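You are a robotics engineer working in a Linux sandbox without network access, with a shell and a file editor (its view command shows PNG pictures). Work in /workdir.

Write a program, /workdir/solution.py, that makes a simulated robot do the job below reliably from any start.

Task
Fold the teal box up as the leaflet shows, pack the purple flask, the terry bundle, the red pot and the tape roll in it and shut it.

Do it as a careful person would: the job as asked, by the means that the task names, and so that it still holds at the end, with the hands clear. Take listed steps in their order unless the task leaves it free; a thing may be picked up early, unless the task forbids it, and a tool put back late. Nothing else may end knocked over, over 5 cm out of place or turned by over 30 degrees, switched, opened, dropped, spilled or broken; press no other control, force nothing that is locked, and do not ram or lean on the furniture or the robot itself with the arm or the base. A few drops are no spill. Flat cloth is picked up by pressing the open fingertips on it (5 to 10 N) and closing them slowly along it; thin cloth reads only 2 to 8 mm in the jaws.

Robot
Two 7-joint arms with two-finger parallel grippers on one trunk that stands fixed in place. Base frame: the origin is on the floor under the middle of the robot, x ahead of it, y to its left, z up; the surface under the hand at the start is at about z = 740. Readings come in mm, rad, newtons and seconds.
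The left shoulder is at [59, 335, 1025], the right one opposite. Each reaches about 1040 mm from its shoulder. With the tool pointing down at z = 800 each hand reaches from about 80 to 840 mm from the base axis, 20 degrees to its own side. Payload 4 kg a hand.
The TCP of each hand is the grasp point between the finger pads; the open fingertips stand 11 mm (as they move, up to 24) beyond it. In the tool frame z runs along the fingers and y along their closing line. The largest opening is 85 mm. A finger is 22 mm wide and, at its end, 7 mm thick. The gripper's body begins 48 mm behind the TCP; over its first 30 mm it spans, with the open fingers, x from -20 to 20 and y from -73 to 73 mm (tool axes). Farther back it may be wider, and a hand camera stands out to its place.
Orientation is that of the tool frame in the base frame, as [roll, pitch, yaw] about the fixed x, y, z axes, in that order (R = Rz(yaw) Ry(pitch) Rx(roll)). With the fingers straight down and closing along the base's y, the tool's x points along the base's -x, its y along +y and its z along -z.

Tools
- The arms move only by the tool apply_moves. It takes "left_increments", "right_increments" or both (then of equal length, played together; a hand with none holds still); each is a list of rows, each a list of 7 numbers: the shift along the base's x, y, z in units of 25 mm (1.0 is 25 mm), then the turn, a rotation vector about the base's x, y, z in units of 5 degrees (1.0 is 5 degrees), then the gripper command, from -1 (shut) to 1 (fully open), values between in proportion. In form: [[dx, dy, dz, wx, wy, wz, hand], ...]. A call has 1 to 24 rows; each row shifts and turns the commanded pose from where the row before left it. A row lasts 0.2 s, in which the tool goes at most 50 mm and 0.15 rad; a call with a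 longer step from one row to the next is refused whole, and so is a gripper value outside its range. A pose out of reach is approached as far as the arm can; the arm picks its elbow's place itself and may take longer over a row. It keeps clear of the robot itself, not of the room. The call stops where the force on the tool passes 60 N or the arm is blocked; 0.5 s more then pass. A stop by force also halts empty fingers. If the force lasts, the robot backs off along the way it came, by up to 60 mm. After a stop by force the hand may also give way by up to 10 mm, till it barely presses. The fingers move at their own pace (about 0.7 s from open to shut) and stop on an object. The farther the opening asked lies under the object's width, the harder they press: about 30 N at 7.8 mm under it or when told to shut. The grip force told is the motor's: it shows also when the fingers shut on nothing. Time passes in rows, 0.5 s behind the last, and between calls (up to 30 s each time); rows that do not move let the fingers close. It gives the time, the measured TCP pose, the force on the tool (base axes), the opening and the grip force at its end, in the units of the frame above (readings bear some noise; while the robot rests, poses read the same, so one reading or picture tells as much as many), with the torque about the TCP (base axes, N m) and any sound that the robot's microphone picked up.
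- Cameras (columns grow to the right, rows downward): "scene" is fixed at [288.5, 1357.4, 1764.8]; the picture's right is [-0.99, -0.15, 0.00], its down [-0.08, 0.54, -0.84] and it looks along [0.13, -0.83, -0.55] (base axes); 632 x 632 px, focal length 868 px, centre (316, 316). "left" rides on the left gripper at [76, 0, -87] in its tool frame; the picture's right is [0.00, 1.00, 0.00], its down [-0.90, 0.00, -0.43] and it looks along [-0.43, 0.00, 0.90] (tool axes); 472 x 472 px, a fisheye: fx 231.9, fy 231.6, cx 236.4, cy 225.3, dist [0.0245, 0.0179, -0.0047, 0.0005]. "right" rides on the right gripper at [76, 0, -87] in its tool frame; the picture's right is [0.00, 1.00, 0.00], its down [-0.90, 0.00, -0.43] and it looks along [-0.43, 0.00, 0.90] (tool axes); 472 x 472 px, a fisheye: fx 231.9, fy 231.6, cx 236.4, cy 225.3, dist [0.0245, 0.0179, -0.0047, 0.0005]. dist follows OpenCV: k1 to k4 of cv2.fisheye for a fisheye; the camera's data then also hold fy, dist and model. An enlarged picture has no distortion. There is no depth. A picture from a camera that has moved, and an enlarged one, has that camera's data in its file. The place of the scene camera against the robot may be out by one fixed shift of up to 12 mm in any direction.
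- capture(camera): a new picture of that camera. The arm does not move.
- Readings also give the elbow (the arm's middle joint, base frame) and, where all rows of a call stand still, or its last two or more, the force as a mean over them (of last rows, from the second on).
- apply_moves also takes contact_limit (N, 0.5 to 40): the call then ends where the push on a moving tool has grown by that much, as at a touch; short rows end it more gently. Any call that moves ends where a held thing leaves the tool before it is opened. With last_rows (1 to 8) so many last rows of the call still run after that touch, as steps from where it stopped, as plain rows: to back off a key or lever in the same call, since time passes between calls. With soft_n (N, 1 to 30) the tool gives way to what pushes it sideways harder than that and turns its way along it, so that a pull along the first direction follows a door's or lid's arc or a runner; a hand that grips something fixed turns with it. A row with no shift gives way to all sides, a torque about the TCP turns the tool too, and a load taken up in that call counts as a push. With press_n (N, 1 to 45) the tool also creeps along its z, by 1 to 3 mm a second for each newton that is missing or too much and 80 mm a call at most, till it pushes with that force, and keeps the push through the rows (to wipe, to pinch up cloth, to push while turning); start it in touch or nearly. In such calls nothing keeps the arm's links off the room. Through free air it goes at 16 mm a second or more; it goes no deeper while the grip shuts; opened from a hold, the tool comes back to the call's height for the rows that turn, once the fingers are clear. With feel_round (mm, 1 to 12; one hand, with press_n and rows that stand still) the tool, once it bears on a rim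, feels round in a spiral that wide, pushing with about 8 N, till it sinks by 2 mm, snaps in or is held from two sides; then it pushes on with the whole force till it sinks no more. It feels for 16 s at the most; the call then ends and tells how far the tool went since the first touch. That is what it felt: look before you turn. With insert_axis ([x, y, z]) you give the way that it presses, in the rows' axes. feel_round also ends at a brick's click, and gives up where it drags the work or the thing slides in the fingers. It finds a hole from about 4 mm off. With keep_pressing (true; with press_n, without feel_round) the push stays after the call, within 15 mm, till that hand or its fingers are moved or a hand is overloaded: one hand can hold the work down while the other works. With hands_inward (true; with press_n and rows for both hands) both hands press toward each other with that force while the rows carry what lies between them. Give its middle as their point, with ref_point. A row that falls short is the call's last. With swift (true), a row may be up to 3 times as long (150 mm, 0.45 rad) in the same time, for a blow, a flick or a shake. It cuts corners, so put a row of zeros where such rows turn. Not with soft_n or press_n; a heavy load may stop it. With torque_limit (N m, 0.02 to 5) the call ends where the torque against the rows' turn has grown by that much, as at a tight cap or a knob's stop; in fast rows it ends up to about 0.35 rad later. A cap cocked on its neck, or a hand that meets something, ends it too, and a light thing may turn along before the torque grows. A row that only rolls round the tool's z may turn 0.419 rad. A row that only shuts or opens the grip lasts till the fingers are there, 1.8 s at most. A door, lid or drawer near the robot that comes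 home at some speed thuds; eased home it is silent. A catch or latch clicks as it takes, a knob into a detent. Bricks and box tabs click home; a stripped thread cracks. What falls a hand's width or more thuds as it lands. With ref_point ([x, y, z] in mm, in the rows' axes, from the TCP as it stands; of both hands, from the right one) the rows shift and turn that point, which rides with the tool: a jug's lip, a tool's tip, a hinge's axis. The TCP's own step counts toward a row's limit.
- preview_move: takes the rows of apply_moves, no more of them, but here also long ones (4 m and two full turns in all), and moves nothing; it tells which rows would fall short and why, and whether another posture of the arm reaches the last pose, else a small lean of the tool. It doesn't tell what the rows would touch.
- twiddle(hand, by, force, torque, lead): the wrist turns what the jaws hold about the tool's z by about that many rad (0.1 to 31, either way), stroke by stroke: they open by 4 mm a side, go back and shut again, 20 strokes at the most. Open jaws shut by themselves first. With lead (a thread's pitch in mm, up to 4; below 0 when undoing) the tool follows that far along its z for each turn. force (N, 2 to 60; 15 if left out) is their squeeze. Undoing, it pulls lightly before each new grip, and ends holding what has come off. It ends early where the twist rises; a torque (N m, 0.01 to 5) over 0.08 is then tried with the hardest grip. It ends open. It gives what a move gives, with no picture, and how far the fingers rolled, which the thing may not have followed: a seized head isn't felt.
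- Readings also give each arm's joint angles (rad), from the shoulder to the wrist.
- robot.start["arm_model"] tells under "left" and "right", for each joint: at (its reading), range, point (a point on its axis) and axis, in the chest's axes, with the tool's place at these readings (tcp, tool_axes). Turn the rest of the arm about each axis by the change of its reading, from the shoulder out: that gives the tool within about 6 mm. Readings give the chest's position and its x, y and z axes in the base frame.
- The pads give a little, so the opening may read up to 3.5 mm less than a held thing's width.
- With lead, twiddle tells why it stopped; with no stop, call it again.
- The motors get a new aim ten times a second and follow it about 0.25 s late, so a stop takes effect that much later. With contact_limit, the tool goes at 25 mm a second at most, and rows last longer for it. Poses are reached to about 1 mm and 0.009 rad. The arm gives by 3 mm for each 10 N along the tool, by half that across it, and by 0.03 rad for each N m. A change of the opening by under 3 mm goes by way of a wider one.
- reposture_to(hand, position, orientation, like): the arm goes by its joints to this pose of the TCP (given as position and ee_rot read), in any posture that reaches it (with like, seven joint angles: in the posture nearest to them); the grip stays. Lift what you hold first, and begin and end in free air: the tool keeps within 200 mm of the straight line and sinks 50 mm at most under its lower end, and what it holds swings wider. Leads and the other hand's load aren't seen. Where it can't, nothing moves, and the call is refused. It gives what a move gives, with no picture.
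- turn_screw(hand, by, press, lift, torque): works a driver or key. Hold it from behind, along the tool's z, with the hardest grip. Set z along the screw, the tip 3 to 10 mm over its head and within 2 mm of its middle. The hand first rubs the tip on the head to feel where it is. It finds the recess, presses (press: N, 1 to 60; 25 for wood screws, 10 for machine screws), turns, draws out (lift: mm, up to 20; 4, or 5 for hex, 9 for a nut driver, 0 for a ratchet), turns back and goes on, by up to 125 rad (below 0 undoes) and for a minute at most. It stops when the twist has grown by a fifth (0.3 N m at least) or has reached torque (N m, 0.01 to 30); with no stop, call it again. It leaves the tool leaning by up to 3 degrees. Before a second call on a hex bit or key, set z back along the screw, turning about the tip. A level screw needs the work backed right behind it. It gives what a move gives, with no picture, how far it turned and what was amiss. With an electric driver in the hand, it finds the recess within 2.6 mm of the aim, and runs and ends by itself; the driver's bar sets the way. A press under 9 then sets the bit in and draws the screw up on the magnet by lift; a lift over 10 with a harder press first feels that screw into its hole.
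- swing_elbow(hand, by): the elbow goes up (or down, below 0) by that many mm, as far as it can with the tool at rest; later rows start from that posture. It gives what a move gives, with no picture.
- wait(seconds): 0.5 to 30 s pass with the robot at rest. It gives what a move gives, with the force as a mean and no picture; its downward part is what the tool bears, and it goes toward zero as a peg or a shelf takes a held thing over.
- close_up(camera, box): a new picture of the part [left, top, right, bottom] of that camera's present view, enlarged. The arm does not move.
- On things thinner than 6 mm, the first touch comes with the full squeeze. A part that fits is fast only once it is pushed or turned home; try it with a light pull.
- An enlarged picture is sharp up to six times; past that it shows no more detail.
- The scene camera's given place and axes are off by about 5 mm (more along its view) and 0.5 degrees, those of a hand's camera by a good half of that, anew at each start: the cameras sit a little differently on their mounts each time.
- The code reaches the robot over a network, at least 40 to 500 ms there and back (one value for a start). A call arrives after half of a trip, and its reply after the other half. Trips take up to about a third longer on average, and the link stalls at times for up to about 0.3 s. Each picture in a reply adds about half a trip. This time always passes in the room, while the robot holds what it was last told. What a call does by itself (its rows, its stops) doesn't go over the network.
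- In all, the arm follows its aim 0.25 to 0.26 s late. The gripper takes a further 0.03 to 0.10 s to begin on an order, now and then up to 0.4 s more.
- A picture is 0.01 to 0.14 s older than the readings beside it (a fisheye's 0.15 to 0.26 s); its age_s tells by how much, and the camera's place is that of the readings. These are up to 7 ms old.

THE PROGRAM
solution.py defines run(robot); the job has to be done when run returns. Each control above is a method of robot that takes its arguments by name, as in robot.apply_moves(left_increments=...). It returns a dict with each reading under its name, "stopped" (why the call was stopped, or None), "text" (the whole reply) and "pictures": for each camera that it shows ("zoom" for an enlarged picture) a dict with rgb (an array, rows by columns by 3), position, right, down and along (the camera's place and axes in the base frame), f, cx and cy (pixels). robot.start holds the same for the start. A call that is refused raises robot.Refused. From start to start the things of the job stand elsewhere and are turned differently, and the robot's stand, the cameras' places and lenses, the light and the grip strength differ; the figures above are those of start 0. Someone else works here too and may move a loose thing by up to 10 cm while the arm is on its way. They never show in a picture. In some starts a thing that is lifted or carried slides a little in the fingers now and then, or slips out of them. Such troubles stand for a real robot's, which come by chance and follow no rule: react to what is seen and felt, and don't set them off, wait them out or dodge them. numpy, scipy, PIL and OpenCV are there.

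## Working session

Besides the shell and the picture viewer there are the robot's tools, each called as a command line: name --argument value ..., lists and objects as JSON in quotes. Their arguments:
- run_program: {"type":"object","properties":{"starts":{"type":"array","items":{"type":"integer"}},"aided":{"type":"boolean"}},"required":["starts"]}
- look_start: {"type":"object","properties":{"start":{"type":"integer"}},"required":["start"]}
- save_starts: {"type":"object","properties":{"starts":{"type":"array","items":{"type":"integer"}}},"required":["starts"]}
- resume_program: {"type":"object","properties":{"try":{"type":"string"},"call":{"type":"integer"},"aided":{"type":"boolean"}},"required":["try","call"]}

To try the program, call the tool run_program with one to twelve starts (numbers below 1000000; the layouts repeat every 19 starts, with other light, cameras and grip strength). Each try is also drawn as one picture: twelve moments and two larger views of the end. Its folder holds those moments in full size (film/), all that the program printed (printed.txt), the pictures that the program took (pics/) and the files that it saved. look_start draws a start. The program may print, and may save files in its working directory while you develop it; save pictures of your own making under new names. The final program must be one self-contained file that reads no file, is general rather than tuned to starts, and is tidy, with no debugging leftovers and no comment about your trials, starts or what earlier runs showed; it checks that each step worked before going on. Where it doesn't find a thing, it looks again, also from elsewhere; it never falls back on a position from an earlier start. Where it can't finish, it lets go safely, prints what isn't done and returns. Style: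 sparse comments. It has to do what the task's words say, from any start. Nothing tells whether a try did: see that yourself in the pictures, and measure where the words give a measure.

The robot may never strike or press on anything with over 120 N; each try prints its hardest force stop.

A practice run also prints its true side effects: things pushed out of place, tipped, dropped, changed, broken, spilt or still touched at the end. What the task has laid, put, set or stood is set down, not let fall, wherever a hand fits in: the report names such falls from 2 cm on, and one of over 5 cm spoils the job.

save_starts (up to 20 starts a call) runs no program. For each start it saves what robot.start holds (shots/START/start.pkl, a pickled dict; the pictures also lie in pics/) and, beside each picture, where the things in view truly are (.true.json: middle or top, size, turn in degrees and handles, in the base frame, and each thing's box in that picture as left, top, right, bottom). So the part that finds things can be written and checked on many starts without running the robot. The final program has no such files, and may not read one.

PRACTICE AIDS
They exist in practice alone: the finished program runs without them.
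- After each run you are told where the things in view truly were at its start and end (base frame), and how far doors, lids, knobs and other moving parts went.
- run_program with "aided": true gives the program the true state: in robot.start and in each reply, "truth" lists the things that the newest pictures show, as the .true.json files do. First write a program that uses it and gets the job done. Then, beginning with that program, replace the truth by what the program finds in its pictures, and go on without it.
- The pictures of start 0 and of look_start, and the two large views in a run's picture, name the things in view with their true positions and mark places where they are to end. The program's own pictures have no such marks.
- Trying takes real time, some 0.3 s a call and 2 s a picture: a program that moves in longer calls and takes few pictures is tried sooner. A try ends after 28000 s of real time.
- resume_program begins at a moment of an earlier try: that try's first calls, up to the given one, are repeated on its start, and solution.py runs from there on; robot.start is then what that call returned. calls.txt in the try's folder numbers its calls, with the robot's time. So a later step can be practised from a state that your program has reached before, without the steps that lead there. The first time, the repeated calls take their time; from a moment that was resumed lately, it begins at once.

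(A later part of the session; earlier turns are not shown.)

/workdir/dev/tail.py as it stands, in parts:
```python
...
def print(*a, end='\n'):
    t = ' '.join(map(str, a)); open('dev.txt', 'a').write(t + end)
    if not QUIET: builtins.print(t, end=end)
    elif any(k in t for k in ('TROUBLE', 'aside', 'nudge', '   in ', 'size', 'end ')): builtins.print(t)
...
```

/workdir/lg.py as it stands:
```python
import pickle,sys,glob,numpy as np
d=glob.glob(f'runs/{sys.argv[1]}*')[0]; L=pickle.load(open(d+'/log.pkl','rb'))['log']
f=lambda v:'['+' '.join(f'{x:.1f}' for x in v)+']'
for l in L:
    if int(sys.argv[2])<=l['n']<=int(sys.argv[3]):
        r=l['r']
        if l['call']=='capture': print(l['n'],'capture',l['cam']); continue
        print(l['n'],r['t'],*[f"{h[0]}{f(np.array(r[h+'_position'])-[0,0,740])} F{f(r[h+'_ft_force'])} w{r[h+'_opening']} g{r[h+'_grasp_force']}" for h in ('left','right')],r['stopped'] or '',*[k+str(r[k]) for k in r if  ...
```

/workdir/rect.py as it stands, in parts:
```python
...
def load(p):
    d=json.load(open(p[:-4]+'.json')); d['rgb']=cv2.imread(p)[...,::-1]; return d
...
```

run_program --starts '[300,302,305,309,312,313]' --aided true

```text
start 300: the program ran to its end; ended at 1018 s after 458 calls; force stops 0; side effects: none; picture: runs/075_start300/film.png
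truly, at the start (base frame, mm): teal box middle [595.0, -126.0, 741.0], turned 178.0 degrees; purple flask middle [437.0, 296.0, 753.0], turned 34.0 degrees; teal box inside top [595.0, -128.0, 743.0], turned 178.0 degrees; terry bundle middle [636.0, 150.0, 754.0], turned -86.0 degrees; red pot middle [750.0, 150.0, 752.0], turned 53.0 degrees; tape roll middle [539.0, 164.0, 749.0], turned 115.0 degrees; teal box right side middle [486.0, -122.0, 741.0], turned to 0.0 degrees (shut 90.0, open 0.0); teal box right back ear middle [482.0, -236.0, 741.0], turned to 0.0 degrees (shut 90.0, open 0.0); teal box right front ear middle [491.0, -7.0, 741.0], turned to -0.0 degrees (shut 90.0, open 0.0); teal box back wall middle [591.0, -241.0, 741.0], turned to -0.0 degrees (shut 90.0, open 0.0); teal box inner wall middle [602.0, 46.0, 741.0], turned to 0.0 degrees (shut 90.0, open 0.0); teal box front wall middle [600.0, -11.0, 741.0], turned to -0.0 degrees (shut 90.0, open 0.0); teal box right lid wing middle [487.0, -349.0, 741.0], turned to 0.0 degrees (shut 90.0, open 0.0); teal box wall top middle [601.0, 18.0, 741.0], turned to -0.0 degrees (shut 90.0, open 0.0); teal box lid middle [587.0, -350.0, 741.0], turned to 0.0 degrees (shut 90.0, open 0.0); teal box left side middle [705.0, -130.0, 741.0], turned to 0.0 degrees (shut 90.0, open 0.0)
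truly, at the end (base frame, mm): teal box wall top middle [487.0, -25.0, 792.0], turned to 91.6 degrees (shut 90.0, open 0.0); teal box front wall middle [488.0, -22.0, 767.0], turned to 89.5 degrees (shut 90.0, open 0.0); teal box lid flap middle [486.0, -33.0, 768.0], turned to 86.2 degrees (shut 90.0, open 0.0); teal box inner wall middle [487.0, -29.0, 767.0], turned to 88.9 degrees (shut 90.0, open 0.0); teal box lid middle [469.0, -116.0, 791.0], turned to 92.4 degrees (shut 90.0, open 0.0); teal box right lid wing middle [391.0, -97.0, 771.0], turned to 87.9 degrees (shut 90.0, open 0.0); teal box right side middle [388.0, -93.0, 767.0], turned to 89.4 degrees (shut 90.0, open 0.0); teal box left lid wing middle [548.0, -129.0, 771.0], turned to 87.9 degrees (shut 90.0, open 0.0); teal box left side middle [553.0, -126.0, 767.0], turned to 89.4 degrees (shut 90.0, open 0.0); teal box back wall middle [453.0, -198.0, 767.0], turned to 88.7 degrees (shut 90.0, open 0.0)
truly, parts that move: teal box right side turns from 90 (shut) to 0 (open) degrees: 0 at the start, -0.1 to 144.7 on the way, 89.4 at the end; teal box right back ear turns from 90 (shut) to 0 (open) degrees: 0 at the start, -23.7 to 163.8 on the way, 89.9 at the end; teal box right front ear turns from 90 (shut) to 0 (open) degrees: -0 at the start, -23.7 to 162.6 on the way, 89.6 at the end; teal box back wall turns from 90 (shut) to 0 (open) degrees: -0 at the start, -0.4 to 90.5 on the way, 88.7 at the end; teal box inner wall turns from 90 (shut) to 0 (open) degrees: 0 at the start, 0 to 109.8 on the way, 88.9 at the end; teal box front wall turns from 90 (shut) to 0 (open) degrees: -0 at the start, -0 to 90.6 on the way, 89.5 at the end; teal box right lid wing turns from 90 (shut) to 0 (open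) degrees: 0 at the start, 0 to 146.5 on the way, 87.9 at the end; teal box wall top turns from 90 (shut) to 0 (open) degrees: -0 at the start, -0.1 to 97.2 on the way, 91.6 at the end
  TROUBLE far side INJ <genexpr>:1056 lift_edge:1017 @ 66
  TROUBLE raise the back wall INJ inspect_open_lid:1214 @ 216
  TROUBLE near wing INJ  @ 256
  TROUBLE flap INJ pinch_lid:1223 @ 314
   in pur[-37 25 16] ter[35 -38 17] red[-24 -53 15] tap[25 41 12]
  TROUBLE shut the lid INJ withdraw:928 @ 439
end 458 1016.6

start 302: the program ran to its end; ended at 992 s after 487 calls; force stops 0; side effects: none; picture: runs/075_start302/film.png
truly, at the start (base frame, mm): teal box middle [490.0, 14.0, 741.0], turned 151.0 degrees; purple flask middle [321.0, 290.0, 753.0], turned 136.0 degrees; teal box inside top [489.0, 12.0, 743.0], turned 151.0 degrees; terry bundle middle [434.0, 272.0, 754.0], turned -83.0 degrees; red pot middle [530.0, 347.0, 752.0], turned 58.0 degrees; tape roll middle [646.0, 223.0, 749.0], turned -110.0 degrees; teal box back wall middle [434.0, -86.0, 741.0], turned to -0.0 degrees (shut 90.0, open 0.0); teal box left back ear middle [529.0, -140.0, 741.0], turned to 0.0 degrees (shut 90.0, open 0.0); teal box right back ear middle [339.0, -32.0, 741.0], turned to 0.0 degrees (shut 90.0, open 0.0); teal box left side middle [586.0, -40.0, 741.0], turned to 0.0 degrees (shut 90.0, open 0.0); teal box right side middle [395.0, 68.0, 741.0], turned to 0.0 degrees (shut 90.0, open 0.0); teal box lid middle [380.0, -182.0, 741.0], turned to 0.0 degrees (shut 90.0, open 0.0); teal box left lid wing middle [465.0, -234.0, 741.0], turned to 0.0 degrees (shut 90.0, open 0.0); teal box right lid wing middle [292.0, -136.0, 741.0], turned to 0.0 degrees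 (shut 90.0, open 0.0); teal box front wall middle [547.0, 113.0, 741.0], turned to -0.0 degrees (shut 90.0, open 0.0); teal box left front ear middle [642.0, 60.0, 741.0], turned to -0.0 degrees (shut 90.0, open 0.0)
truly, at the end (base frame, mm): teal box wall top middle [383.0, -21.0, 793.0], turned to 87.4 degrees (shut 90.0, open 0.0); teal box front wall middle [383.0, -18.0, 767.0], turned to 89.5 degrees (shut 90.0, open 0.0); teal box inner wall middle [383.0, -24.0, 768.0], turned to 93.1 degrees (shut 90.0, open 0.0); teal box lid flap middle [383.0, -29.0, 768.0], turned to 84.6 degrees (shut 90.0, open 0.0); teal box lid middle [378.0, -114.0, 791.0], turned to 93.7 degrees (shut 90.0, open 0.0); teal box right lid wing middle [298.0, -107.0, 771.0], turned to 87.9 degrees (shut 90.0, open 0.0); teal box right side middle [295.0, -103.0, 767.0], turned to 89.5 degrees (shut 90.0, open 0.0); teal box left lid wing middle [458.0, -115.0, 771.0], turned to 88.6 degrees (shut 90.0, open 0.0); teal box left side middle [463.0, -111.0, 767.0], turned to 89.5 degrees (shut 90.0, open 0.0); teal box back wall middle [374.0, -197.0, 767.0], turned to 87.6 degrees (shut 90.0, open 0.0)
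truly, parts that move: teal box back wall turns from 90 (shut) to 0 (open) degrees: -0 at the start, -0.6 to 90.5 on the way, 87.6 at the end; teal box left back ear turns from 90 (shut) to 0 (open) degrees: 0 at the start, -23.5 to 164.7 on the way, 89.6 at the end; teal box right back ear turns from 90 (shut) to 0 (open) degrees: 0 at the start, -27.9 to 166.2 on the way, 89.8 at the end; teal box left side turns from 90 (shut) to 0 (open) degrees: 0 at the start, 0 to 144.6 on the way, 89.5 at the end; teal box right side turns from 90 (shut) to 0 (open) degrees: 0 at the start, 0 to 146.3 on the way, 89.5 at the end; teal box lid turns from 90 (shut) to 0 (open) degrees: 0 at the start, -2.7 to 93.7 on the way, 93.7 at the end; teal box left lid wing turns from 90 (shut) to 0 (open) degrees: 0 at the start, -0.1 to 148.7 on the way, 88.6 at the end; teal box right lid wing turns from 90 (shut) to 0 (open) degrees: 0 at the start, -0.1 to 146.1 on the way, 87.9 at the end
  TROUBLE near side INJ hold:911 @ 26
  TROUBLE front wall INJ release:918 @ 180
  TROUBLE raise the back wall INJ  @ 202
  TROUBLE flap INJ carry_lid:1227 @ 304
  TROUBLE pack the purple flask INJ put_in:1451 set_down:1393 @ 338
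  TROUBLE pack the terry bundle the terry bundle has slipped out of the fingers @ 379 [1469, 1451, 1392]
   size ter [29 179 14] tilt 180 est pitch 0 err [0 1 2] yaw 0 gap 12
   in pur[-34 22 16] ter[34 -41 17] red[-24 -55 15] tap[26 41 12]
  TROUBLE shut the lid INJ tuck_flap:1506 @ 467
end 487 991.5

start 305: the program ran to its end; ended at 924 s after 455 calls; force stops 0; side effects: none; picture: runs/075_start305/film.png
truly, at the start (base frame, mm): teal box middle [490.0, -245.0, 741.0], turned 166.0 degrees; purple flask middle [408.0, 144.0, 753.0], turned 73.0 degrees; teal box inside top [490.0, -246.0, 743.0], turned 166.0 degrees; terry bundle middle [545.0, 170.0, 754.0], turned 85.0 degrees; red pot middle [750.0, 55.0, 752.0], turned -137.0 degrees; tape roll middle [549.0, 10.0, 749.0], turned 143.0 degrees; teal box right side middle [384.0, -217.0, 741.0], turned to 0.0 degrees (shut 90.0, open 0.0); teal box back wall middle [462.0, -356.0, 741.0], turned to -0.0 degrees (shut 90.0, open 0.0); teal box left side middle [597.0, -272.0, 741.0], turned to 0.0 degrees (shut 90.0, open 0.0); teal box front wall middle [519.0, -133.0, 741.0], turned to -0.0 degrees (shut 90.0, open 0.0); teal box wall top middle [526.0, -105.0, 741.0], turned to -0.0 degrees (shut 90.0, open 0.0); teal box right back ear middle [356.0, -328.0, 741.0], turned to 0.0 degrees (shut 90.0, open 0.0); teal box right front ear middle [413.0, -106.0, 741.0], turned to -0.0 degrees (shut 90.0, open 0.0); teal box left back ear middle [568.0, -383.0, 741.0], turned to 0.0 degrees (shut 90.0, open 0.0); teal box left front ear middle [625.0, -160.0, 741.0], turned to -0.0 degrees (shut 90.0, open 0.0); teal box inner wall middle [533.0, -78.0, 741.0], turned to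 0.0 degrees (shut 90.0, open 0.0)
truly, at the end (base frame, mm): teal box wall top middle [440.0, -57.0, 792.0], turned to 92.1 degrees (shut 90.0, open 0.0); teal box front wall middle [441.0, -53.0, 767.0], turned to 89.5 degrees (shut 90.0, open 0.0); teal box inner wall middle [440.0, -60.0, 767.0], turned to 88.4 degrees (shut 90.0, open 0.0); teal box lid flap middle [439.0, -64.0, 766.0], turned to 85.8 degrees (shut 90.0, open 0.0); teal box lid middle [422.0, -147.0, 790.0], turned to 92.7 degrees (shut 90.0, open 0.0); teal box right lid wing middle [344.0, -128.0, 770.0], turned to 87.9 degrees (shut 90.0, open 0.0); teal box right side middle [341.0, -125.0, 767.0], turned to 89.4 degrees (shut 90.0, open 0.0); teal box left lid wing middle [502.0, -160.0, 770.0], turned to 88.0 degrees (shut 90.0, open 0.0); teal box left side middle [506.0, -157.0, 767.0], turned to 89.4 degrees (shut 90.0, open 0.0); teal box back wall middle [406.0, -229.0, 767.0], turned to 89.0 degrees (shut 90.0, open 0.0)
truly, parts that move: teal box right side turns from 90 (shut) to 0 (open) degrees: 0 at the start, 0 to 143.6 on the way, 89.4 at the end; teal box back wall turns from 90 (shut) to 0 (open) degrees: -0 at the start, -0.4 to 90.5 on the way, 89 at the end; teal box left side turns from 90 (shut) to 0 (open) degrees: 0 at the start, 0 to 144.5 on the way, 89.4 at the end; teal box front wall turns from 90 (shut) to 0 (open) degrees: -0 at the start, -0 to 90.8 on the way, 89.5 at the end; teal box wall top turns from 90 (shut) to 0 (open) degrees: -0 at the start, -0.9 to 97.4 on the way, 92.1 at the end; teal box right back ear turns from 90 (shut) to 0 (open) degrees: 0 at the start, -20.6 to 167.1 on the way, 89.5 at the end; teal box right front ear turns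 from 90 (shut) to 0 (open) degrees: -0 at the start, -20.7 to 169.7 on the way, 89.6 at the end; teal box left back ear turns from 90 (shut) to 0 (open) degrees: 0 at the start, -23.1 to 165 on the way, 89.6 at the end
   size tap [-7 261 9] tilt 0 est pitch 0 err [1 0 2]  gap 12
   aside tape roll @ 19
  TROUBLE front wall INJ raise_front:1105 lift_edge:1017 @ 163
  TROUBLE raise the back wall INJ take_tray:1206 make_room:997 @ 218
  TROUBLE near wing INJ  @ 254
  TROUBLE flap INJ let_lid_go:1234 @ 318
  TROUBLE pack the terry bundle INJ put_in:1453 check_packed:1430 @ 372
   in pur[-37 21 16] ter[33 -38 17] red[-27 -60 15] tap[27 39 12]
  TROUBLE shut the lid INJ hold:907 @ 436
end 455 924.2

start 309: the program ran to its end; ended at 908 s after 422 calls; force stops 0; side effects: none; picture: runs/075_start309/film.png
truly, at the start (base frame, mm): teal box middle [433.0, -179.0, 741.0], turned 168.0 degrees; purple flask middle [395.0, 160.0, 753.0], turned 9.0 degrees; teal box inside top [432.0, -180.0, 743.0], turned 168.0 degrees; terry bundle middle [531.0, 292.0, 754.0], turned -31.0 degrees; red pot middle [445.0, 83.0, 752.0], turned 166.0 degrees; tape roll middle [569.0, 190.0, 749.0], turned 38.0 degrees; teal box front wall middle [458.0, -67.0, 741.0], turned to -0.0 degrees (shut 90.0, open 0.0); teal box wall top middle [464.0, -38.0, 741.0], turned to -0.0 degrees (shut 90.0, open 0.0); teal box inner wall middle [470.0, -11.0, 741.0], turned to 0.0 degrees (shut 90.0, open 0.0); teal box right front ear middle [351.0, -43.0, 741.0], turned to -0.0 degrees (shut 90.0, open 0.0); teal box right side middle [326.0, -155.0, 741.0], turned to 0.0 degrees (shut 90.0, open 0.0); teal box left front ear middle [565.0, -90.0, 741.0], turned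 to -0.0 degrees (shut 90.0, open 0.0); teal box left side middle [540.0, -202.0, 741.0], turned to 0.0 degrees (shut 90.0, open 0.0); leaflet middle [682.0, -230.0, 873.0], turned -91.0 degrees; teal box back wall middle [408.0, -291.0, 741.0], turned to -0.0 degrees (shut 90.0, open 0.0); teal box right back ear middle [301.0, -267.0, 741.0], turned to 0.0 degrees (shut 90.0, open 0.0)
truly, at the end (base frame, mm): teal box middle [388.0, -112.0, 741.0], turned 177.0 degrees; teal box wall top middle [392.0, -26.0, 793.0], turned to 88.0 degrees (shut 90.0, open 0.0); teal box front wall middle [393.0, -22.0, 767.0], turned to 89.5 degrees (shut 90.0, open 0.0); teal box inner wall middle [392.0, -29.0, 768.0], turned to 92.5 degrees (shut 90.0, open 0.0); teal box lid flap middle [392.0, -33.0, 768.0], turned to 86.2 degrees (shut 90.0, open 0.0); teal box lid middle [388.0, -118.0, 791.0], turned to 92.4 degrees (shut 90.0, open 0.0); teal box right lid wing middle [308.0, -111.0, 771.0], turned to 88.2 degrees (shut 90.0, open 0.0); teal box right side middle [304.0, -108.0, 767.0], turned to 89.4 degrees (shut 90.0, open 0.0); teal box left lid wing middle [468.0, -118.0, 771.0], turned to 89.6 degrees (shut 90.0, open 0.0); teal box left side middle [473.0, -115.0, 767.0], turned to 89.4 degrees (shut 90.0, open 0.0); teal box back wall middle [384.0, -201.0, 767.0], turned to 88.8 degrees (shut 90.0, open 0.0); leaflet middle [682.0, -230.0, 873.0], turned -91.0 degrees
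truly, parts that move: teal box front wall turns from 90 (shut) to 0 (open) degrees: -0 at the start, -0 to 90.6 on the way, 89.5 at the end; teal box wall top turns from 90 (shut) to 0 (open) degrees: -0 at the start, -0.2 to 98 on the way, 88 at the end; teal box inner wall turns from 90 (shut) to 0 (open) degrees: 0 at the start, 0 to 109.7 on the way, 92.5 at the end; teal box right front ear turns from 90 (shut) to 0 (open) degrees: -0 at the start, -23.3 to 169.3 on the way, 89.6 at the end; teal box right side turns from 90 (shut) to 0 (open) degrees: 0 at the start, 0 to 144.5 on the way, 89.4 at the end; teal box left front ear turns from 90 (shut) to 0 (open) degrees: -0 at the start, -21.3 to 164.7 on the way, 89.6 at the end; teal box left side turns from 90 (shut) to 0 (open) degrees: 0 at the start, 0 to 143.8 on the way, 89.4 at the end; teal box back wall turns from 90 (shut) to 0 (open) degrees: -0 at the start, -0.5 to 90.5 on the way, 88.8 at the end
  TROUBLE raise the back wall INJ take_tray:1209 pinch_front:1193 @ 191
  TROUBLE far wing INJ take_tray:1206 make_room:997 @ 237
  TROUBLE flap INJ pinch_lid:1223 @ 282
   in pur[-34 24 16] ter[34 -39 17] red[-25 -58 15] tap[27 38 12]
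  TROUBLE shut the lid INJ hold:908 @ 403
end 422 907.0

start 312: the program ran to its end; ended at 973 s after 468 calls; force stops 0; side effects: none; picture: runs/075_start312/film.png
truly, at the start (base frame, mm): teal box middle [589.0, -224.0, 741.0], turned 179.0 degrees; purple flask middle [453.0, 89.0, 753.0], turned 0.0 degrees; teal box inside top [589.0, -226.0, 743.0], turned 179.0 degrees; terry bundle middle [660.0, 188.0, 754.0], turned -59.0 degrees; red pot middle [733.0, 27.0, 752.0], turned -146.0 degrees; tape roll middle [578.0, 72.0, 749.0], turned -33.0 degrees; teal box right side middle [479.0, -223.0, 741.0], turned to 0.0 degrees (shut 90.0, open 0.0); teal box right back ear middle [478.0, -338.0, 741.0], turned to 0.0 degrees (shut 90.0, open 0.0); teal box back wall middle [588.0, -339.0, 741.0], turned to -0.0 degrees (shut 90.0, open 0.0); teal box right front ear middle [480.0, -108.0, 741.0], turned to -0.0 degrees (shut 90.0, open 0.0); teal box right lid wing middle [487.0, -451.0, 741.0], turned to 0.0 degrees (shut 90.0, open 0.0); teal box front wall middle [590.0, -109.0, 741.0], turned to -0.0 degrees (shut 90.0, open 0.0); teal box lid middle [587.0, -449.0, 741.0], turned to 0.0 degrees (shut 90.0, open 0.0); teal box wall top middle [590.0, -81.0, 741.0], turned to -0.0 degrees (shut 90.0, open 0.0); teal box left side middle [699.0, -225.0, 741.0], turned to 0.0 degrees (shut 90.0, open 0.0); teal box left back ear middle [697.0, -339.0, 741.0], turned to 0.0 degrees (shut 90.0, open 0.0)
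truly, at the end (base frame, mm): teal box wall top middle [495.0, -23.0, 793.0], turned to 90.1 degrees (shut 90.0, open 0.0); teal box front wall middle [495.0, -19.0, 767.0], turned to 89.5 degrees (shut 90.0, open 0.0); teal box inner wall middle [494.0, -26.0, 767.0], turned to 90.4 degrees (shut 90.0, open 0.0); teal box lid flap middle [493.0, -29.0, 767.0], turned to 87.0 degrees (shut 90.0, open 0.0); teal box lid middle [477.0, -112.0, 791.0], turned to 91.7 degrees (shut 90.0, open 0.0); teal box right lid wing middle [399.0, -93.0, 771.0], turned to 87.9 degrees (shut 90.0, open 0.0); teal box right side middle [395.0, -90.0, 767.0], turned to 89.4 degrees (shut 90.0, open 0.0); teal box left lid wing middle [556.0, -125.0, 771.0], turned to 87.9 degrees (shut 90.0, open 0.0); teal box left side middle [560.0, -124.0, 767.0], turned to 89.4 degrees (shut 90.0, open 0.0); teal box back wall middle [460.0, -194.0, 767.0], turned to 89.6 degrees (shut 90.0, open 0.0)
truly, parts that move: teal box right side turns from 90 (shut) to 0 (open) degrees: 0 at the start, -0.1 to 144.2 on the way, 89.4 at the end; teal box right back ear turns from 90 (shut) to 0 (open) degrees: 0 at the start, -22.3 to 166.7 on the way, 89.8 at the end; teal box back wall turns from 90 (shut) to 0 (open) degrees: -0 at the start, -0.3 to 90.5 on the way, 89.6 at the end; teal box right front ear turns from 90 (shut) to 0 (open) degrees: -0 at the start, -22.4 to 162.8 on the way, 89.6 at the end; teal box right lid wing turns from 90 (shut) to 0 (open) degrees: 0 at the start, 0 to 146.2 on the way, 87.9 at the end; teal box front wall turns from 90 (shut) to 0 (open) degrees: -0 at the start, -0 to 90.9 on the way, 89.5 at the end; teal box lid turns from 90 (shut) to 0 (open) degrees: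 0 at the start, -2.8 to 91.7 on the way, 91.7 at the end; teal box wall top turns from 90 (shut) to 0 (open) degrees: -0 at the start, -1.6 to 97 on the way, 90.1 at the end
  TROUBLE raise the back wall INJ let_lid_go:1234 @ 206
  TROUBLE flap INJ  @ 292
  TROUBLE pack the tape roll INJ put_in:1445 lift:1384 @ 373
   size tap [61 199 9] tilt 0 est pitch 0 err [1 -0 2]  gap 12
   in pur[-33 25 21] ter[36 -38 17] red[-23 -54 15] tap[27 42 12]
  TROUBLE shut the lid INJ tuck_flap:1499 @ 423
  TROUBLE shut the lid left hand out of reach, approached as far as the arm can @ 434 [1515, 1193, 1626]
end 468 972.9

start 313: the program ran to its end; ended at 807 s after 401 calls; force stops 0; side effects: none; picture: runs/075_start313/film.png
truly, at the start (base frame, mm): teal box middle [606.0, -106.0, 741.0], turned 144.0 degrees; purple flask middle [569.0, 243.0, 753.0], turned 97.0 degrees; teal box inside top [605.0, -107.0, 743.0], turned 144.0 degrees; terry bundle middle [419.0, 152.0, 754.0], turned 73.0 degrees; red pot middle [545.0, 142.0, 752.0], turned 88.0 degrees; tape roll middle [720.0, 209.0, 749.0], turned 140.0 degrees; teal box back wall middle [538.0, -199.0, 741.0], turned to -0.0 degrees (shut 90.0, open 0.0); teal box right back ear middle [450.0, -134.0, 741.0], turned to 0.0 degrees (shut 90.0, open 0.0); teal box right side middle [517.0, -41.0, 741.0], turned to 0.0 degrees (shut 90.0, open 0.0); teal box lid middle [474.0, -287.0, 741.0], turned to 0.0 degrees (shut 90.0, open 0.0); teal box right lid wing middle [391.0, -231.0, 741.0], turned to 0.0 degrees (shut 90.0, open 0.0); teal box left back ear middle [627.0, -263.0, 741.0], turned to 0.0 degrees (shut 90.0, open 0.0); teal box left side middle [695.0, -171.0, 741.0],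 turned to 0.0 degrees (shut 90.0, open 0.0); teal box left lid wing middle [552.0, -348.0, 741.0], turned to 0.0 degrees (shut 90.0, open 0.0); teal box right front ear middle [585.0, 51.0, 741.0], turned to -0.0 degrees (shut 90.0, open 0.0); teal box front wall middle [674.0, -13.0, 741.0], turned to -0.0 degrees (shut 90.0, open 0.0)
truly, at the end (base frame, mm): teal box wall top middle [494.0, -23.0, 793.0], turned to 87.4 degrees (shut 90.0, open 0.0); teal box front wall middle [495.0, -20.0, 767.0], turned to 89.5 degrees (shut 90.0, open 0.0); teal box inner wall middle [493.0, -26.0, 768.0], turned to 93.1 degrees (shut 90.0, open 0.0); teal box lid flap middle [492.0, -31.0, 767.0], turned to 84.5 degrees (shut 90.0, open 0.0); teal box lid middle [476.0, -114.0, 790.0], turned to 93.8 degrees (shut 90.0, open 0.0); teal box right lid wing middle [398.0, -96.0, 770.0], turned to 87.9 degrees (shut 90.0, open 0.0); teal box right side middle [395.0, -91.0, 767.0], turned to 89.5 degrees (shut 90.0, open 0.0); teal box left lid wing middle [555.0, -127.0, 770.0], turned to 88.0 degrees (shut 90.0, open 0.0); teal box left side middle [560.0, -124.0, 767.0], turned to 89.5 degrees (shut 90.0, open 0.0); teal box back wall middle [460.0, -196.0, 767.0], turned to 87.6 degrees (shut 90.0, open 0.0)
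truly, parts that move: teal box back wall turns from 90 (shut) to 0 (open) degrees: -0 at the start, -0.1 to 90.5 on the way, 87.6 at the end; teal box right back ear turns from 90 (shut) to 0 (open) degrees: 0 at the start, -21.5 to 166.9 on the way, 89.5 at the end; teal box right side turns from 90 (shut) to 0 (open) degrees: 0 at the start, 0 to 143.9 on the way, 89.5 at the end; teal box lid turns from 90 (shut) to 0 (open) degrees: 0 at the start, -3.2 to 93.8 on the way, 93.8 at the end; teal box right lid wing turns from 90 (shut) to 0 (open) degrees: 0 at the start, -0.3 to 145.7 on the way, 87.9 at the end; teal box left back ear turns from 90 (shut) to 0 (open) degrees: 0 at the start, -16.9 to 163.5 on the way, 89.5 at the end; teal box left side turns from 90 (shut) to 0 (open) degrees: 0 at the start, 0 to 142.2 on the way, 89.5 at the end; teal box left lid wing turns from 90 (shut) to 0 (open) degrees: 0 at the start, -0.1 to 147.6 on the way, 88 at the end
  TROUBLE front wall INJ latch_front:1165 press_tabs:1153 @ 165
  TROUBLE near wing INJ pinch_lid:1224 carry_lid:1227 @ 204
  TROUBLE flap INJ carry_lid:1227 @ 276
   in pur[-36 20 16] ter[31 -38 17] red[-25 -57 15] tap[25 39 12]
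  TROUBLE shut the lid INJ tuck_flap:1507 @ 382
end 401 807.0
```

```bash
cd /workdir; for r in runs/075_*; do echo $r $(grep -o "est w[-+]=[0-9]*\| w[-+]=[0-9]*" $r/dev.txt | tr '\n' ' '); done; tail -14 runs/075_start312/dev.txt | cut -c1-160; python3 - <<'EOF'
import pickle
L=pickle.load(open('/workdir/runs/075_start312/log.pkl','rb'))['log']
last=None
for l in L:
    t=(l['truth'] or {}).get('purple flask')
    if t:
        k=(t['centre'],t['yaw'],t['tilt'])
        if k!=last: print(l['n'],k,t['size']); last=k
EOF
cat inside.py; sed -n 1,40p src/c_room.py
```

```text
runs/075_start300 est w-=80 w-=87 est w-=86 est w+=86 w+=88
runs/075_start302 est w-=87 est w+=87 w+=89 w-=88
runs/075_start305 est w-=84 w-=87 est w-=87 est w+=85 w+=88
runs/075_start309 est w-=88 est w+=5 est w+=10 est w+=87 w+=90 w-=88
runs/075_start312 est w-=86 est w+=85 w+=88 w-=87
runs/075_start313 est w-=2 est w-=3 est w-=86 est w+=85 w+=88 w-=88
   @310 est back=26
   @313 est flap=61
   @365 ERR[1.4 -0.4 0.1] tilt0
  TROUBLE pack the tape roll INJ put_in:1445 lift:1384 @ 373
   size tap [61 199 9] tilt 0 est pitch 0 err [1 -0 2]  gap 12
   @395 ERR[1.2 1.6 -0.0] tilt0
   in pur[-33 25 21] ter[36 -38 17] red[-23 -54 15] tap[27 42 12]
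   @416 est back=27 est lid=-1
  TROUBLE shut the lid INJ tuck_flap:1499 @ 423
   @433 est back=49 est lid=35 w-=87
  TROUBLE shut the lid left hand out of reach, approached as far as the arm can @ 434 [1515, 1193, 1626]
   @444 est back=49 est lid=36
   @468 est back=89 est lid=90 inner=90 lid=92 flap=87 top=90
end 468 972.9
4 ([453.0, 89.0, 753.0], 0.0, 0) [88.0, 36.0, 26.0]
149 ([507.0, 57.0, 753.0], -17.0, 0) [88.0, 36.0, 26.0]
167 ([503.0, 54.0, 758.0], -14.0, 90) [88.0, 36.0, 26.0]
332 ([449.0, -78.0, 761.0], 78.0, 90) [88.0, 36.0, 26.0]
348 ([450.0, -78.0, 761.0], 78.0, 90) [88.0, 36.0, 26.0]
431 ([450.0, -75.0, 761.0], 79.0, 90) [88.0, 36.0, 26.0]
467 ([450.0, -77.0, 761.0], 79.0, 90) [88.0, 36.0, 26.0]
import sys,glob,json,numpy as np
from PIL import Image, ImageDraw
ims=[]
for d in sorted(sum((glob.glob(f'runs/{r}*') for r in sys.argv[1:]),[])):
    P=sorted(glob.glob(d+'/pics/*_left.png'))
    row=Image.new('RGB',(600,300))
    for i,p in enumerate((P[-3],P[-1])): row.paste(Image.open(p).crop((60,20,412,372)).resize((300,300)),(300*i,0))
    ImageDraw.Draw(row).text((4,4),d[5:],fill='yellow'); ims.append(row)
W=Image.new('RGB',(1200,300*((len(ims)+1)//2)))
for i,r in enumerate(ims): W.paste(r,(600*(i%2),300*(i//2)))
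W.save('/tmp/inside.png')
GRID = np.stack(np.meshgrid(np.arange(120, 1000, 3), np.arange(-720, 680, 3), [TABLE], indexing='ij'), -1)[:, :, 0]


def from_above(view, image, height=0.):
    return view.sample(image, view.project(GRID + height * Z))


def thing_colour(view, name):
    """The pixels of a thing's own colour, and the least share of its silhouette that they fill."""
    red, yellow = view.red, view.yellow
    colour, share = {
        'purple flask': ((yellow < -.45) & (red > -.2), .15),
        'terry bundle': ((yellow < -.39) & (red < -.7), .25),
        'red pot': ((red > .2) & (yellow > -.3) & (yellow < .4), .07),
        'tape roll': ((yellow > .22) & (red < .2), .3),
    }[name]
    return colour & (view.light > 30), share


class Sighting:
    """Fits a thing's shape to pictures. A lie is (x, y, yaw, lift off the table, pitch, roll)."""

    def __init__(self, views, name):
        self.views = views
        self.length, self.width, self.height, self.parts = THINGS[name]
        self.colours, (self.share, *_) = zip(*(thing_colour(view, name) for view in views))
        self.votes = [np.select([colour, view.table | view.teal, view.light > 110], [1., -1., .3]).astype(np.float32)
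                      for view, colour in zip(views, self.colours)]

    def masks(self, lie):
        x, y, yaw, lift, pitch, roll = lie
        turn, middle = spin(Z, yaw) @ spin((0, 1, 0), pitch) @ spin((1, 0, 0), roll), self.height / 2 * Z
        parts = [(part - middle) @ turn.T + middle + (x, y, TABLE + lift) for part in self.parts]
        return [view.paint([cv2.convexHull(np.float32(view.project(part)))[:, 0] for part in parts])
                for view in self.views]

    def score(self, lie):
        return sum(cv2.sumElems(cv2.copyTo(vote, mask))[0] for mask, vote in zip(self.masks(lie), self.votes))

    def peak(self, lift):
```

```bash
cd /workdir && head -24 runs/075_start312/dev.txt | cut -c1-150; python3 - <<'EOF'
import pickle
L=pickle.load(open('/workdir/runs/075_start312/log.pkl','rb'))['log']
for l in L:
    t=(l['truth'] or {})
    if l['n']<170 and t and 'state' in l: print(l['n'],l['state']['step'],None if l['state']['place'] is None else l['state']['place'].round(),{k[:4]:t[k]['centre'][:2] for k in ('purple flask','tape roll','red pot','terry bundle') if k in t})
EOF
python3 lg.py 075_start312 136 167 | cut -c1-75
```

```text
   drag [-131 46 1] got [-108 39 -2] at [481 -185 -2]
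   drag [-23 7 2] got [-19 7 1] at [462 -178 -1]
   @53 est s-=86 e--=-10 e-+=-10 s-=86
   @78 est s+=84 e+-=-5 e++=-5 s+=84
   @93 e--=88 s-=84
   @103 e+-=88
   @113 ERR[0.9 1.5 -0.2] tilt0
   @120 e-+=88 ERR[0.1 1.5 -0.2] tilt0
   @123 ERR[0.6 1.6 -0.1] tilt0
   @130 e++=87 s+=82 ERR[1.4 1.6 -0.0] tilt0
   @139 est front=2
   hold 34 grip 10 [-1 8 3] [1 0 -0] [1 0 0]
   @149 est front=4 front=3
   hold 35 grip 12 [-1 12 5] [1 3 2] [-0 4 2]
   @159 est front=13 front=12 ERR[1.2 1.8 0.1] tilt0
   heard click, click call 180
   @189 est front=90 front=90 inner=98 e++=90 top=81 ERR[2.1 0.1 -0.2] tilt0
   @197 est back=0 s+=89 s-=89
  TROUBLE raise the back wall INJ let_lid_go:1234 @ 206
   @217 est back=31
   @224 est back=31
   @236 est back=34
   @239 est back=34
   @250 est w-=86 flap=-11
4 look round None {'purp': [453.0, 89.0], 'tape': [578.0, 72.0], 'red ': [733.0, 27.0], 'terr': [660.0, 188.0]}
5 look round None {'purp': [453.0, 89.0], 'tape': [578.0, 72.0], 'red ': [733.0, 27.0], 'terr': [660.0, 188.0]}
8 look round [ 589. -226.    0.] {'purp': [453.0, 89.0], 'tape': [578.0, 72.0], 'red ': [733.0, 27.0], 'terr': [660.0, 188.0]}
9 look round [ 589. -226.    0.] {'purp': [453.0, 89.0], 'tape': [578.0, 72.0], 'red ': [733.0, 27.0], 'terr': [660.0, 188.0]}
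18 fold the near side [ 458. -178.    0.] {'purp': [453.0, 89.0], 'tape': [578.0, 72.0], 'red ': [733.0, 27.0], 'terr': [660.0, 188.0]}
19 fold the near side [ 458. -178.    0.] {'purp': [453.0, 89.0], 'tape': [578.0, 72.0], 'red ': [733.0, 27.0], 'terr': [660.0, 188.0]}
27 fold the near side [ 458. -178.    0.] {'purp': [453.0, 89.0], 'tape': [578.0, 72.0], 'red ': [733.0, 27.0], 'terr': [660.0, 188.0]}
28 fold the near side [ 458. -178.    0.] {'purp': [453.0, 89.0], 'tape': [578.0, 72.0], 'red ': [733.0, 27.0], 'terr': [660.0, 188.0]}
36 fold the near side [ 462. -178.   -1.] {'purp': [453.0, 89.0], 'tape': [578.0, 72.0], 'red ': [733.0, 27.0], 'terr': [660.0, 188.0]}
52 fold the near side [ 463. -178.   -1.] {'purp': [453.0, 89.0], 'tape': [578.0, 72.0], 'red ': [733.0, 27.0], 'terr': [660.0, 188.0]}
53 fold the near side [ 463. -178.   -1.] {'purp': [453.0, 89.0], 'tape': [578.0, 72.0], 'red ': [733.0, 27.0], 'terr': [660.0, 188.0]}
61 fold the far side [ 463. -178.   -1.] {'purp': [453.0, 89.0], 'tape': [578.0, 72.0], 'red ': [733.0, 27.0], 'terr': [660.0, 188.0]}
77 fold the far side [ 463. -178.   -1.] {'purp': [453.0, 89.0], 'tape': [578.0, 72.0], 'red ': [733.0, 27.0], 'terr': [660.0, 188.0]}
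78 fold the far side [ 463. -178.   -1.] {'purp': [453.0, 89.0], 'tape': [578.0, 72.0], 'red ': [733.0, 27.0], 'terr': [660.0, 188.0]}
86 fold the back ears [ 464. -178.   -1.] {'purp': [453.0, 89.0], 'tape': [578.0, 72.0], 'red ': [733.0, 27.0], 'terr': [660.0, 188.0]}
93 fold the back ears [ 463. -178.   -1.] {'purp': [453.0, 89.0], 'tape': [578.0, 72.0], 'red ': [733.0, 27.0], 'terr': [660.0, 188.0]}
96 fold the back ears [ 464. -178.   -1.] {'purp': [453.0, 89.0], 'tape': [578.0, 72.0], 'red ': [733.0, 27.0], 'terr': [660.0, 188.0]}
103 fold the back ears [ 464. -178.   -1.] {'purp': [453.0, 89.0], 'tape': [578.0, 72.0], 'red ': [733.0, 27.0], 'terr': [660.0, 188.0]}
113 fold the front ears [ 464. -178.   -1.] {'purp': [453.0, 89.0], 'tape': [578.0, 72.0], 'red ': [733.0, 27.0], 'terr': [660.0, 188.0]}
120 fold the front ears [ 464. -177.   -1.] {'purp': [453.0, 89.0], 'tape': [578.0, 72.0], 'red ': [733.0, 27.0], 'terr': [660.0, 188.0]}
123 fold the front ears [ 463. -176.   -1.] {'purp': [453.0, 89.0], 'tape': [578.0, 72.0], 'red ': [733.0, 27.0], 'terr': [660.0, 188.0]}
130 fold the front ears [ 464. -176.   -1.] {'purp': [453.0, 89.0], 'tape': [578.0, 72.0], 'red ': [733.0, 27.0], 'terr': [660.0, 188.0]}
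139 fold the front wall [ 465. -176.   -1.] {'purp': [453.0, 89.0], 'tape': [578.0, 72.0], 'red ': [733.0, 27.0], 'terr': [660.0, 188.0]}
149 fold the front wall [ 464. -177.   -1.] {'purp': [507.0, 57.0], 'tape': [578.0, 72.0], 'red ': [733.0, 27.0], 'terr': [660.0, 188.0]}
159 fold the front wall [ 464. -177.   -1.] {'purp': [507.0, 57.0], 'tape': [578.0, 72.0], 'red ': [733.0, 27.0], 'terr': [660.0, 188.0]}
167 fold the front wall [ 464. -176.   -1.] {'purp': [503.0, 54.0], 'tape': [578.0, 72.0], 'red ': [733.0, 27.0], 'terr': [660.0, 188.0]}
136 297.7 l[465.4 53.7 184.8] F[0.2 0.0 -0.1] w0.0 g33.8 r[465.5 -184.4 28.
137 299.3 l[467.2 -67.3 163.9] F[0.8 0.2 0.4] w0.0 g33.8 r[465.5 -184.4 28.
138 300.4 l[467.0 -67.4 163.9] F[-0.1 0.2 0.7] w0.0 g33.5 r[465.5 -184.4 28
139 capture left
140 302.4 l[466.5 36.0 93.9] F[-0.2 0.5 0.6] w0.0 g33.7 r[465.5 -184.4 28.4
141 303.8 l[467.5 36.2 28.1] F[0.0 0.5 -0.4] w0.0 g34.2 r[465.4 -184.4 28.4
142 306.4 l[466.2 28.5 24.2] F[-0.6 7.6 3.0] w0.0 g31.8 r[465.4 -184.4 28.4
143 312.0 l[464.1 -5.5 95.7] F[0.7 0.2 -0.1] w0.0 g33.7 r[465.4 -184.5 28.4
144 312.8 l[464.2 -5.6 96.1] F[0.9 0.1 0.2] w0.0 g33.8 r[465.4 -184.5 28.4]
145 316.2 l[466.9 36.7 26.7] F[-0.9 0.0 -0.1] w0.0 g33.8 r[465.4 -184.4 28.
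146 317.9 l[466.7 37.5 156.0] F[-0.6 -0.1 -0.4] w0.0 g34.1 r[465.4 -184.4 2
147 319.3 l[464.5 -66.3 164.9] F[0.8 -0.8 -0.6] w0.0 g34.0 r[465.4 -184.4 2
148 320.4 l[464.5 -66.1 165.2] F[0.1 0.0 -0.6] w0.0 g34.3 r[465.4 -184.4 28
149 capture left
150 322.3 l[467.9 35.4 93.5] F[-1.1 -0.3 0.1] w0.0 g34.3 r[465.4 -184.4 28.
151 323.6 l[467.5 35.7 27.1] F[-0.1 -0.6 -0.3] w0.0 g34.1 r[465.4 -184.4 28
152 326.2 l[468.6 28.3 24.1] F[-0.4 12.5 5.3] w0.0 g32.2 r[465.4 -184.4 28.
153 331.6 l[466.5 -4.8 94.7] F[1.1 2.8 1.6] w0.0 g31.7 r[465.3 -184.6 28.4]
154 332.5 l[466.5 -4.8 94.8] F[0.0 3.7 1.9] w0.0 g31.9 r[465.3 -184.6 28.4]
155 335.7 l[468.0 35.7 24.7] F[-0.2 0.2 0.1] w0.0 g34.3 r[465.3 -184.6 28.4
156 337.4 l[468.8 36.6 155.1] F[-0.1 0.3 0.4] w0.0 g34.2 r[465.3 -184.6 28.
157 338.8 l[466.9 -66.6 162.5] F[-1.2 0.1 -0.2] w0.0 g34.0 r[465.3 -184.6 2
158 339.9 l[467.0 -66.6 163.0] F[-0.3 -0.1 -0.4] w0.0 g33.6 r[465.3 -184.6 
159 capture left
160 342.4 l[471.6 37.9 49.8] F[-2.1 2.7 39.1] w0.0 g31.8 r[465.2 -184.5 28.
161 347.9 l[466.2 -44.3 112.7] F[0.0 2.1 0.6] w0.0 g31.4 r[465.3 -184.6 28.
162 349.7 l[465.4 -60.3 109.9] F[-0.5 1.6 0.6] w0.0 g32.3 r[465.2 -184.6 28
163 355.1 l[464.5 -119.4 80.0] F[0.1 -2.1 9.5] w0.0 g31.7 r[465.2 -184.6 28
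164 357.0 l[464.5 -119.3 79.7] F[-0.3 -1.0 8.8] w0.0 g32.5 r[465.2 -184.5 2
165 362.4 l[464.7 -66.5 165.0] F[0.4 -0.3 -0.4] w0.0 g33.6 r[465.2 -184.5 2
166 363.5 l[464.7 -66.2 165.4] F[0.0 -0.5 0.8] w0.0 g33.7 r[465.2 -184.5 28
167 capture left
```

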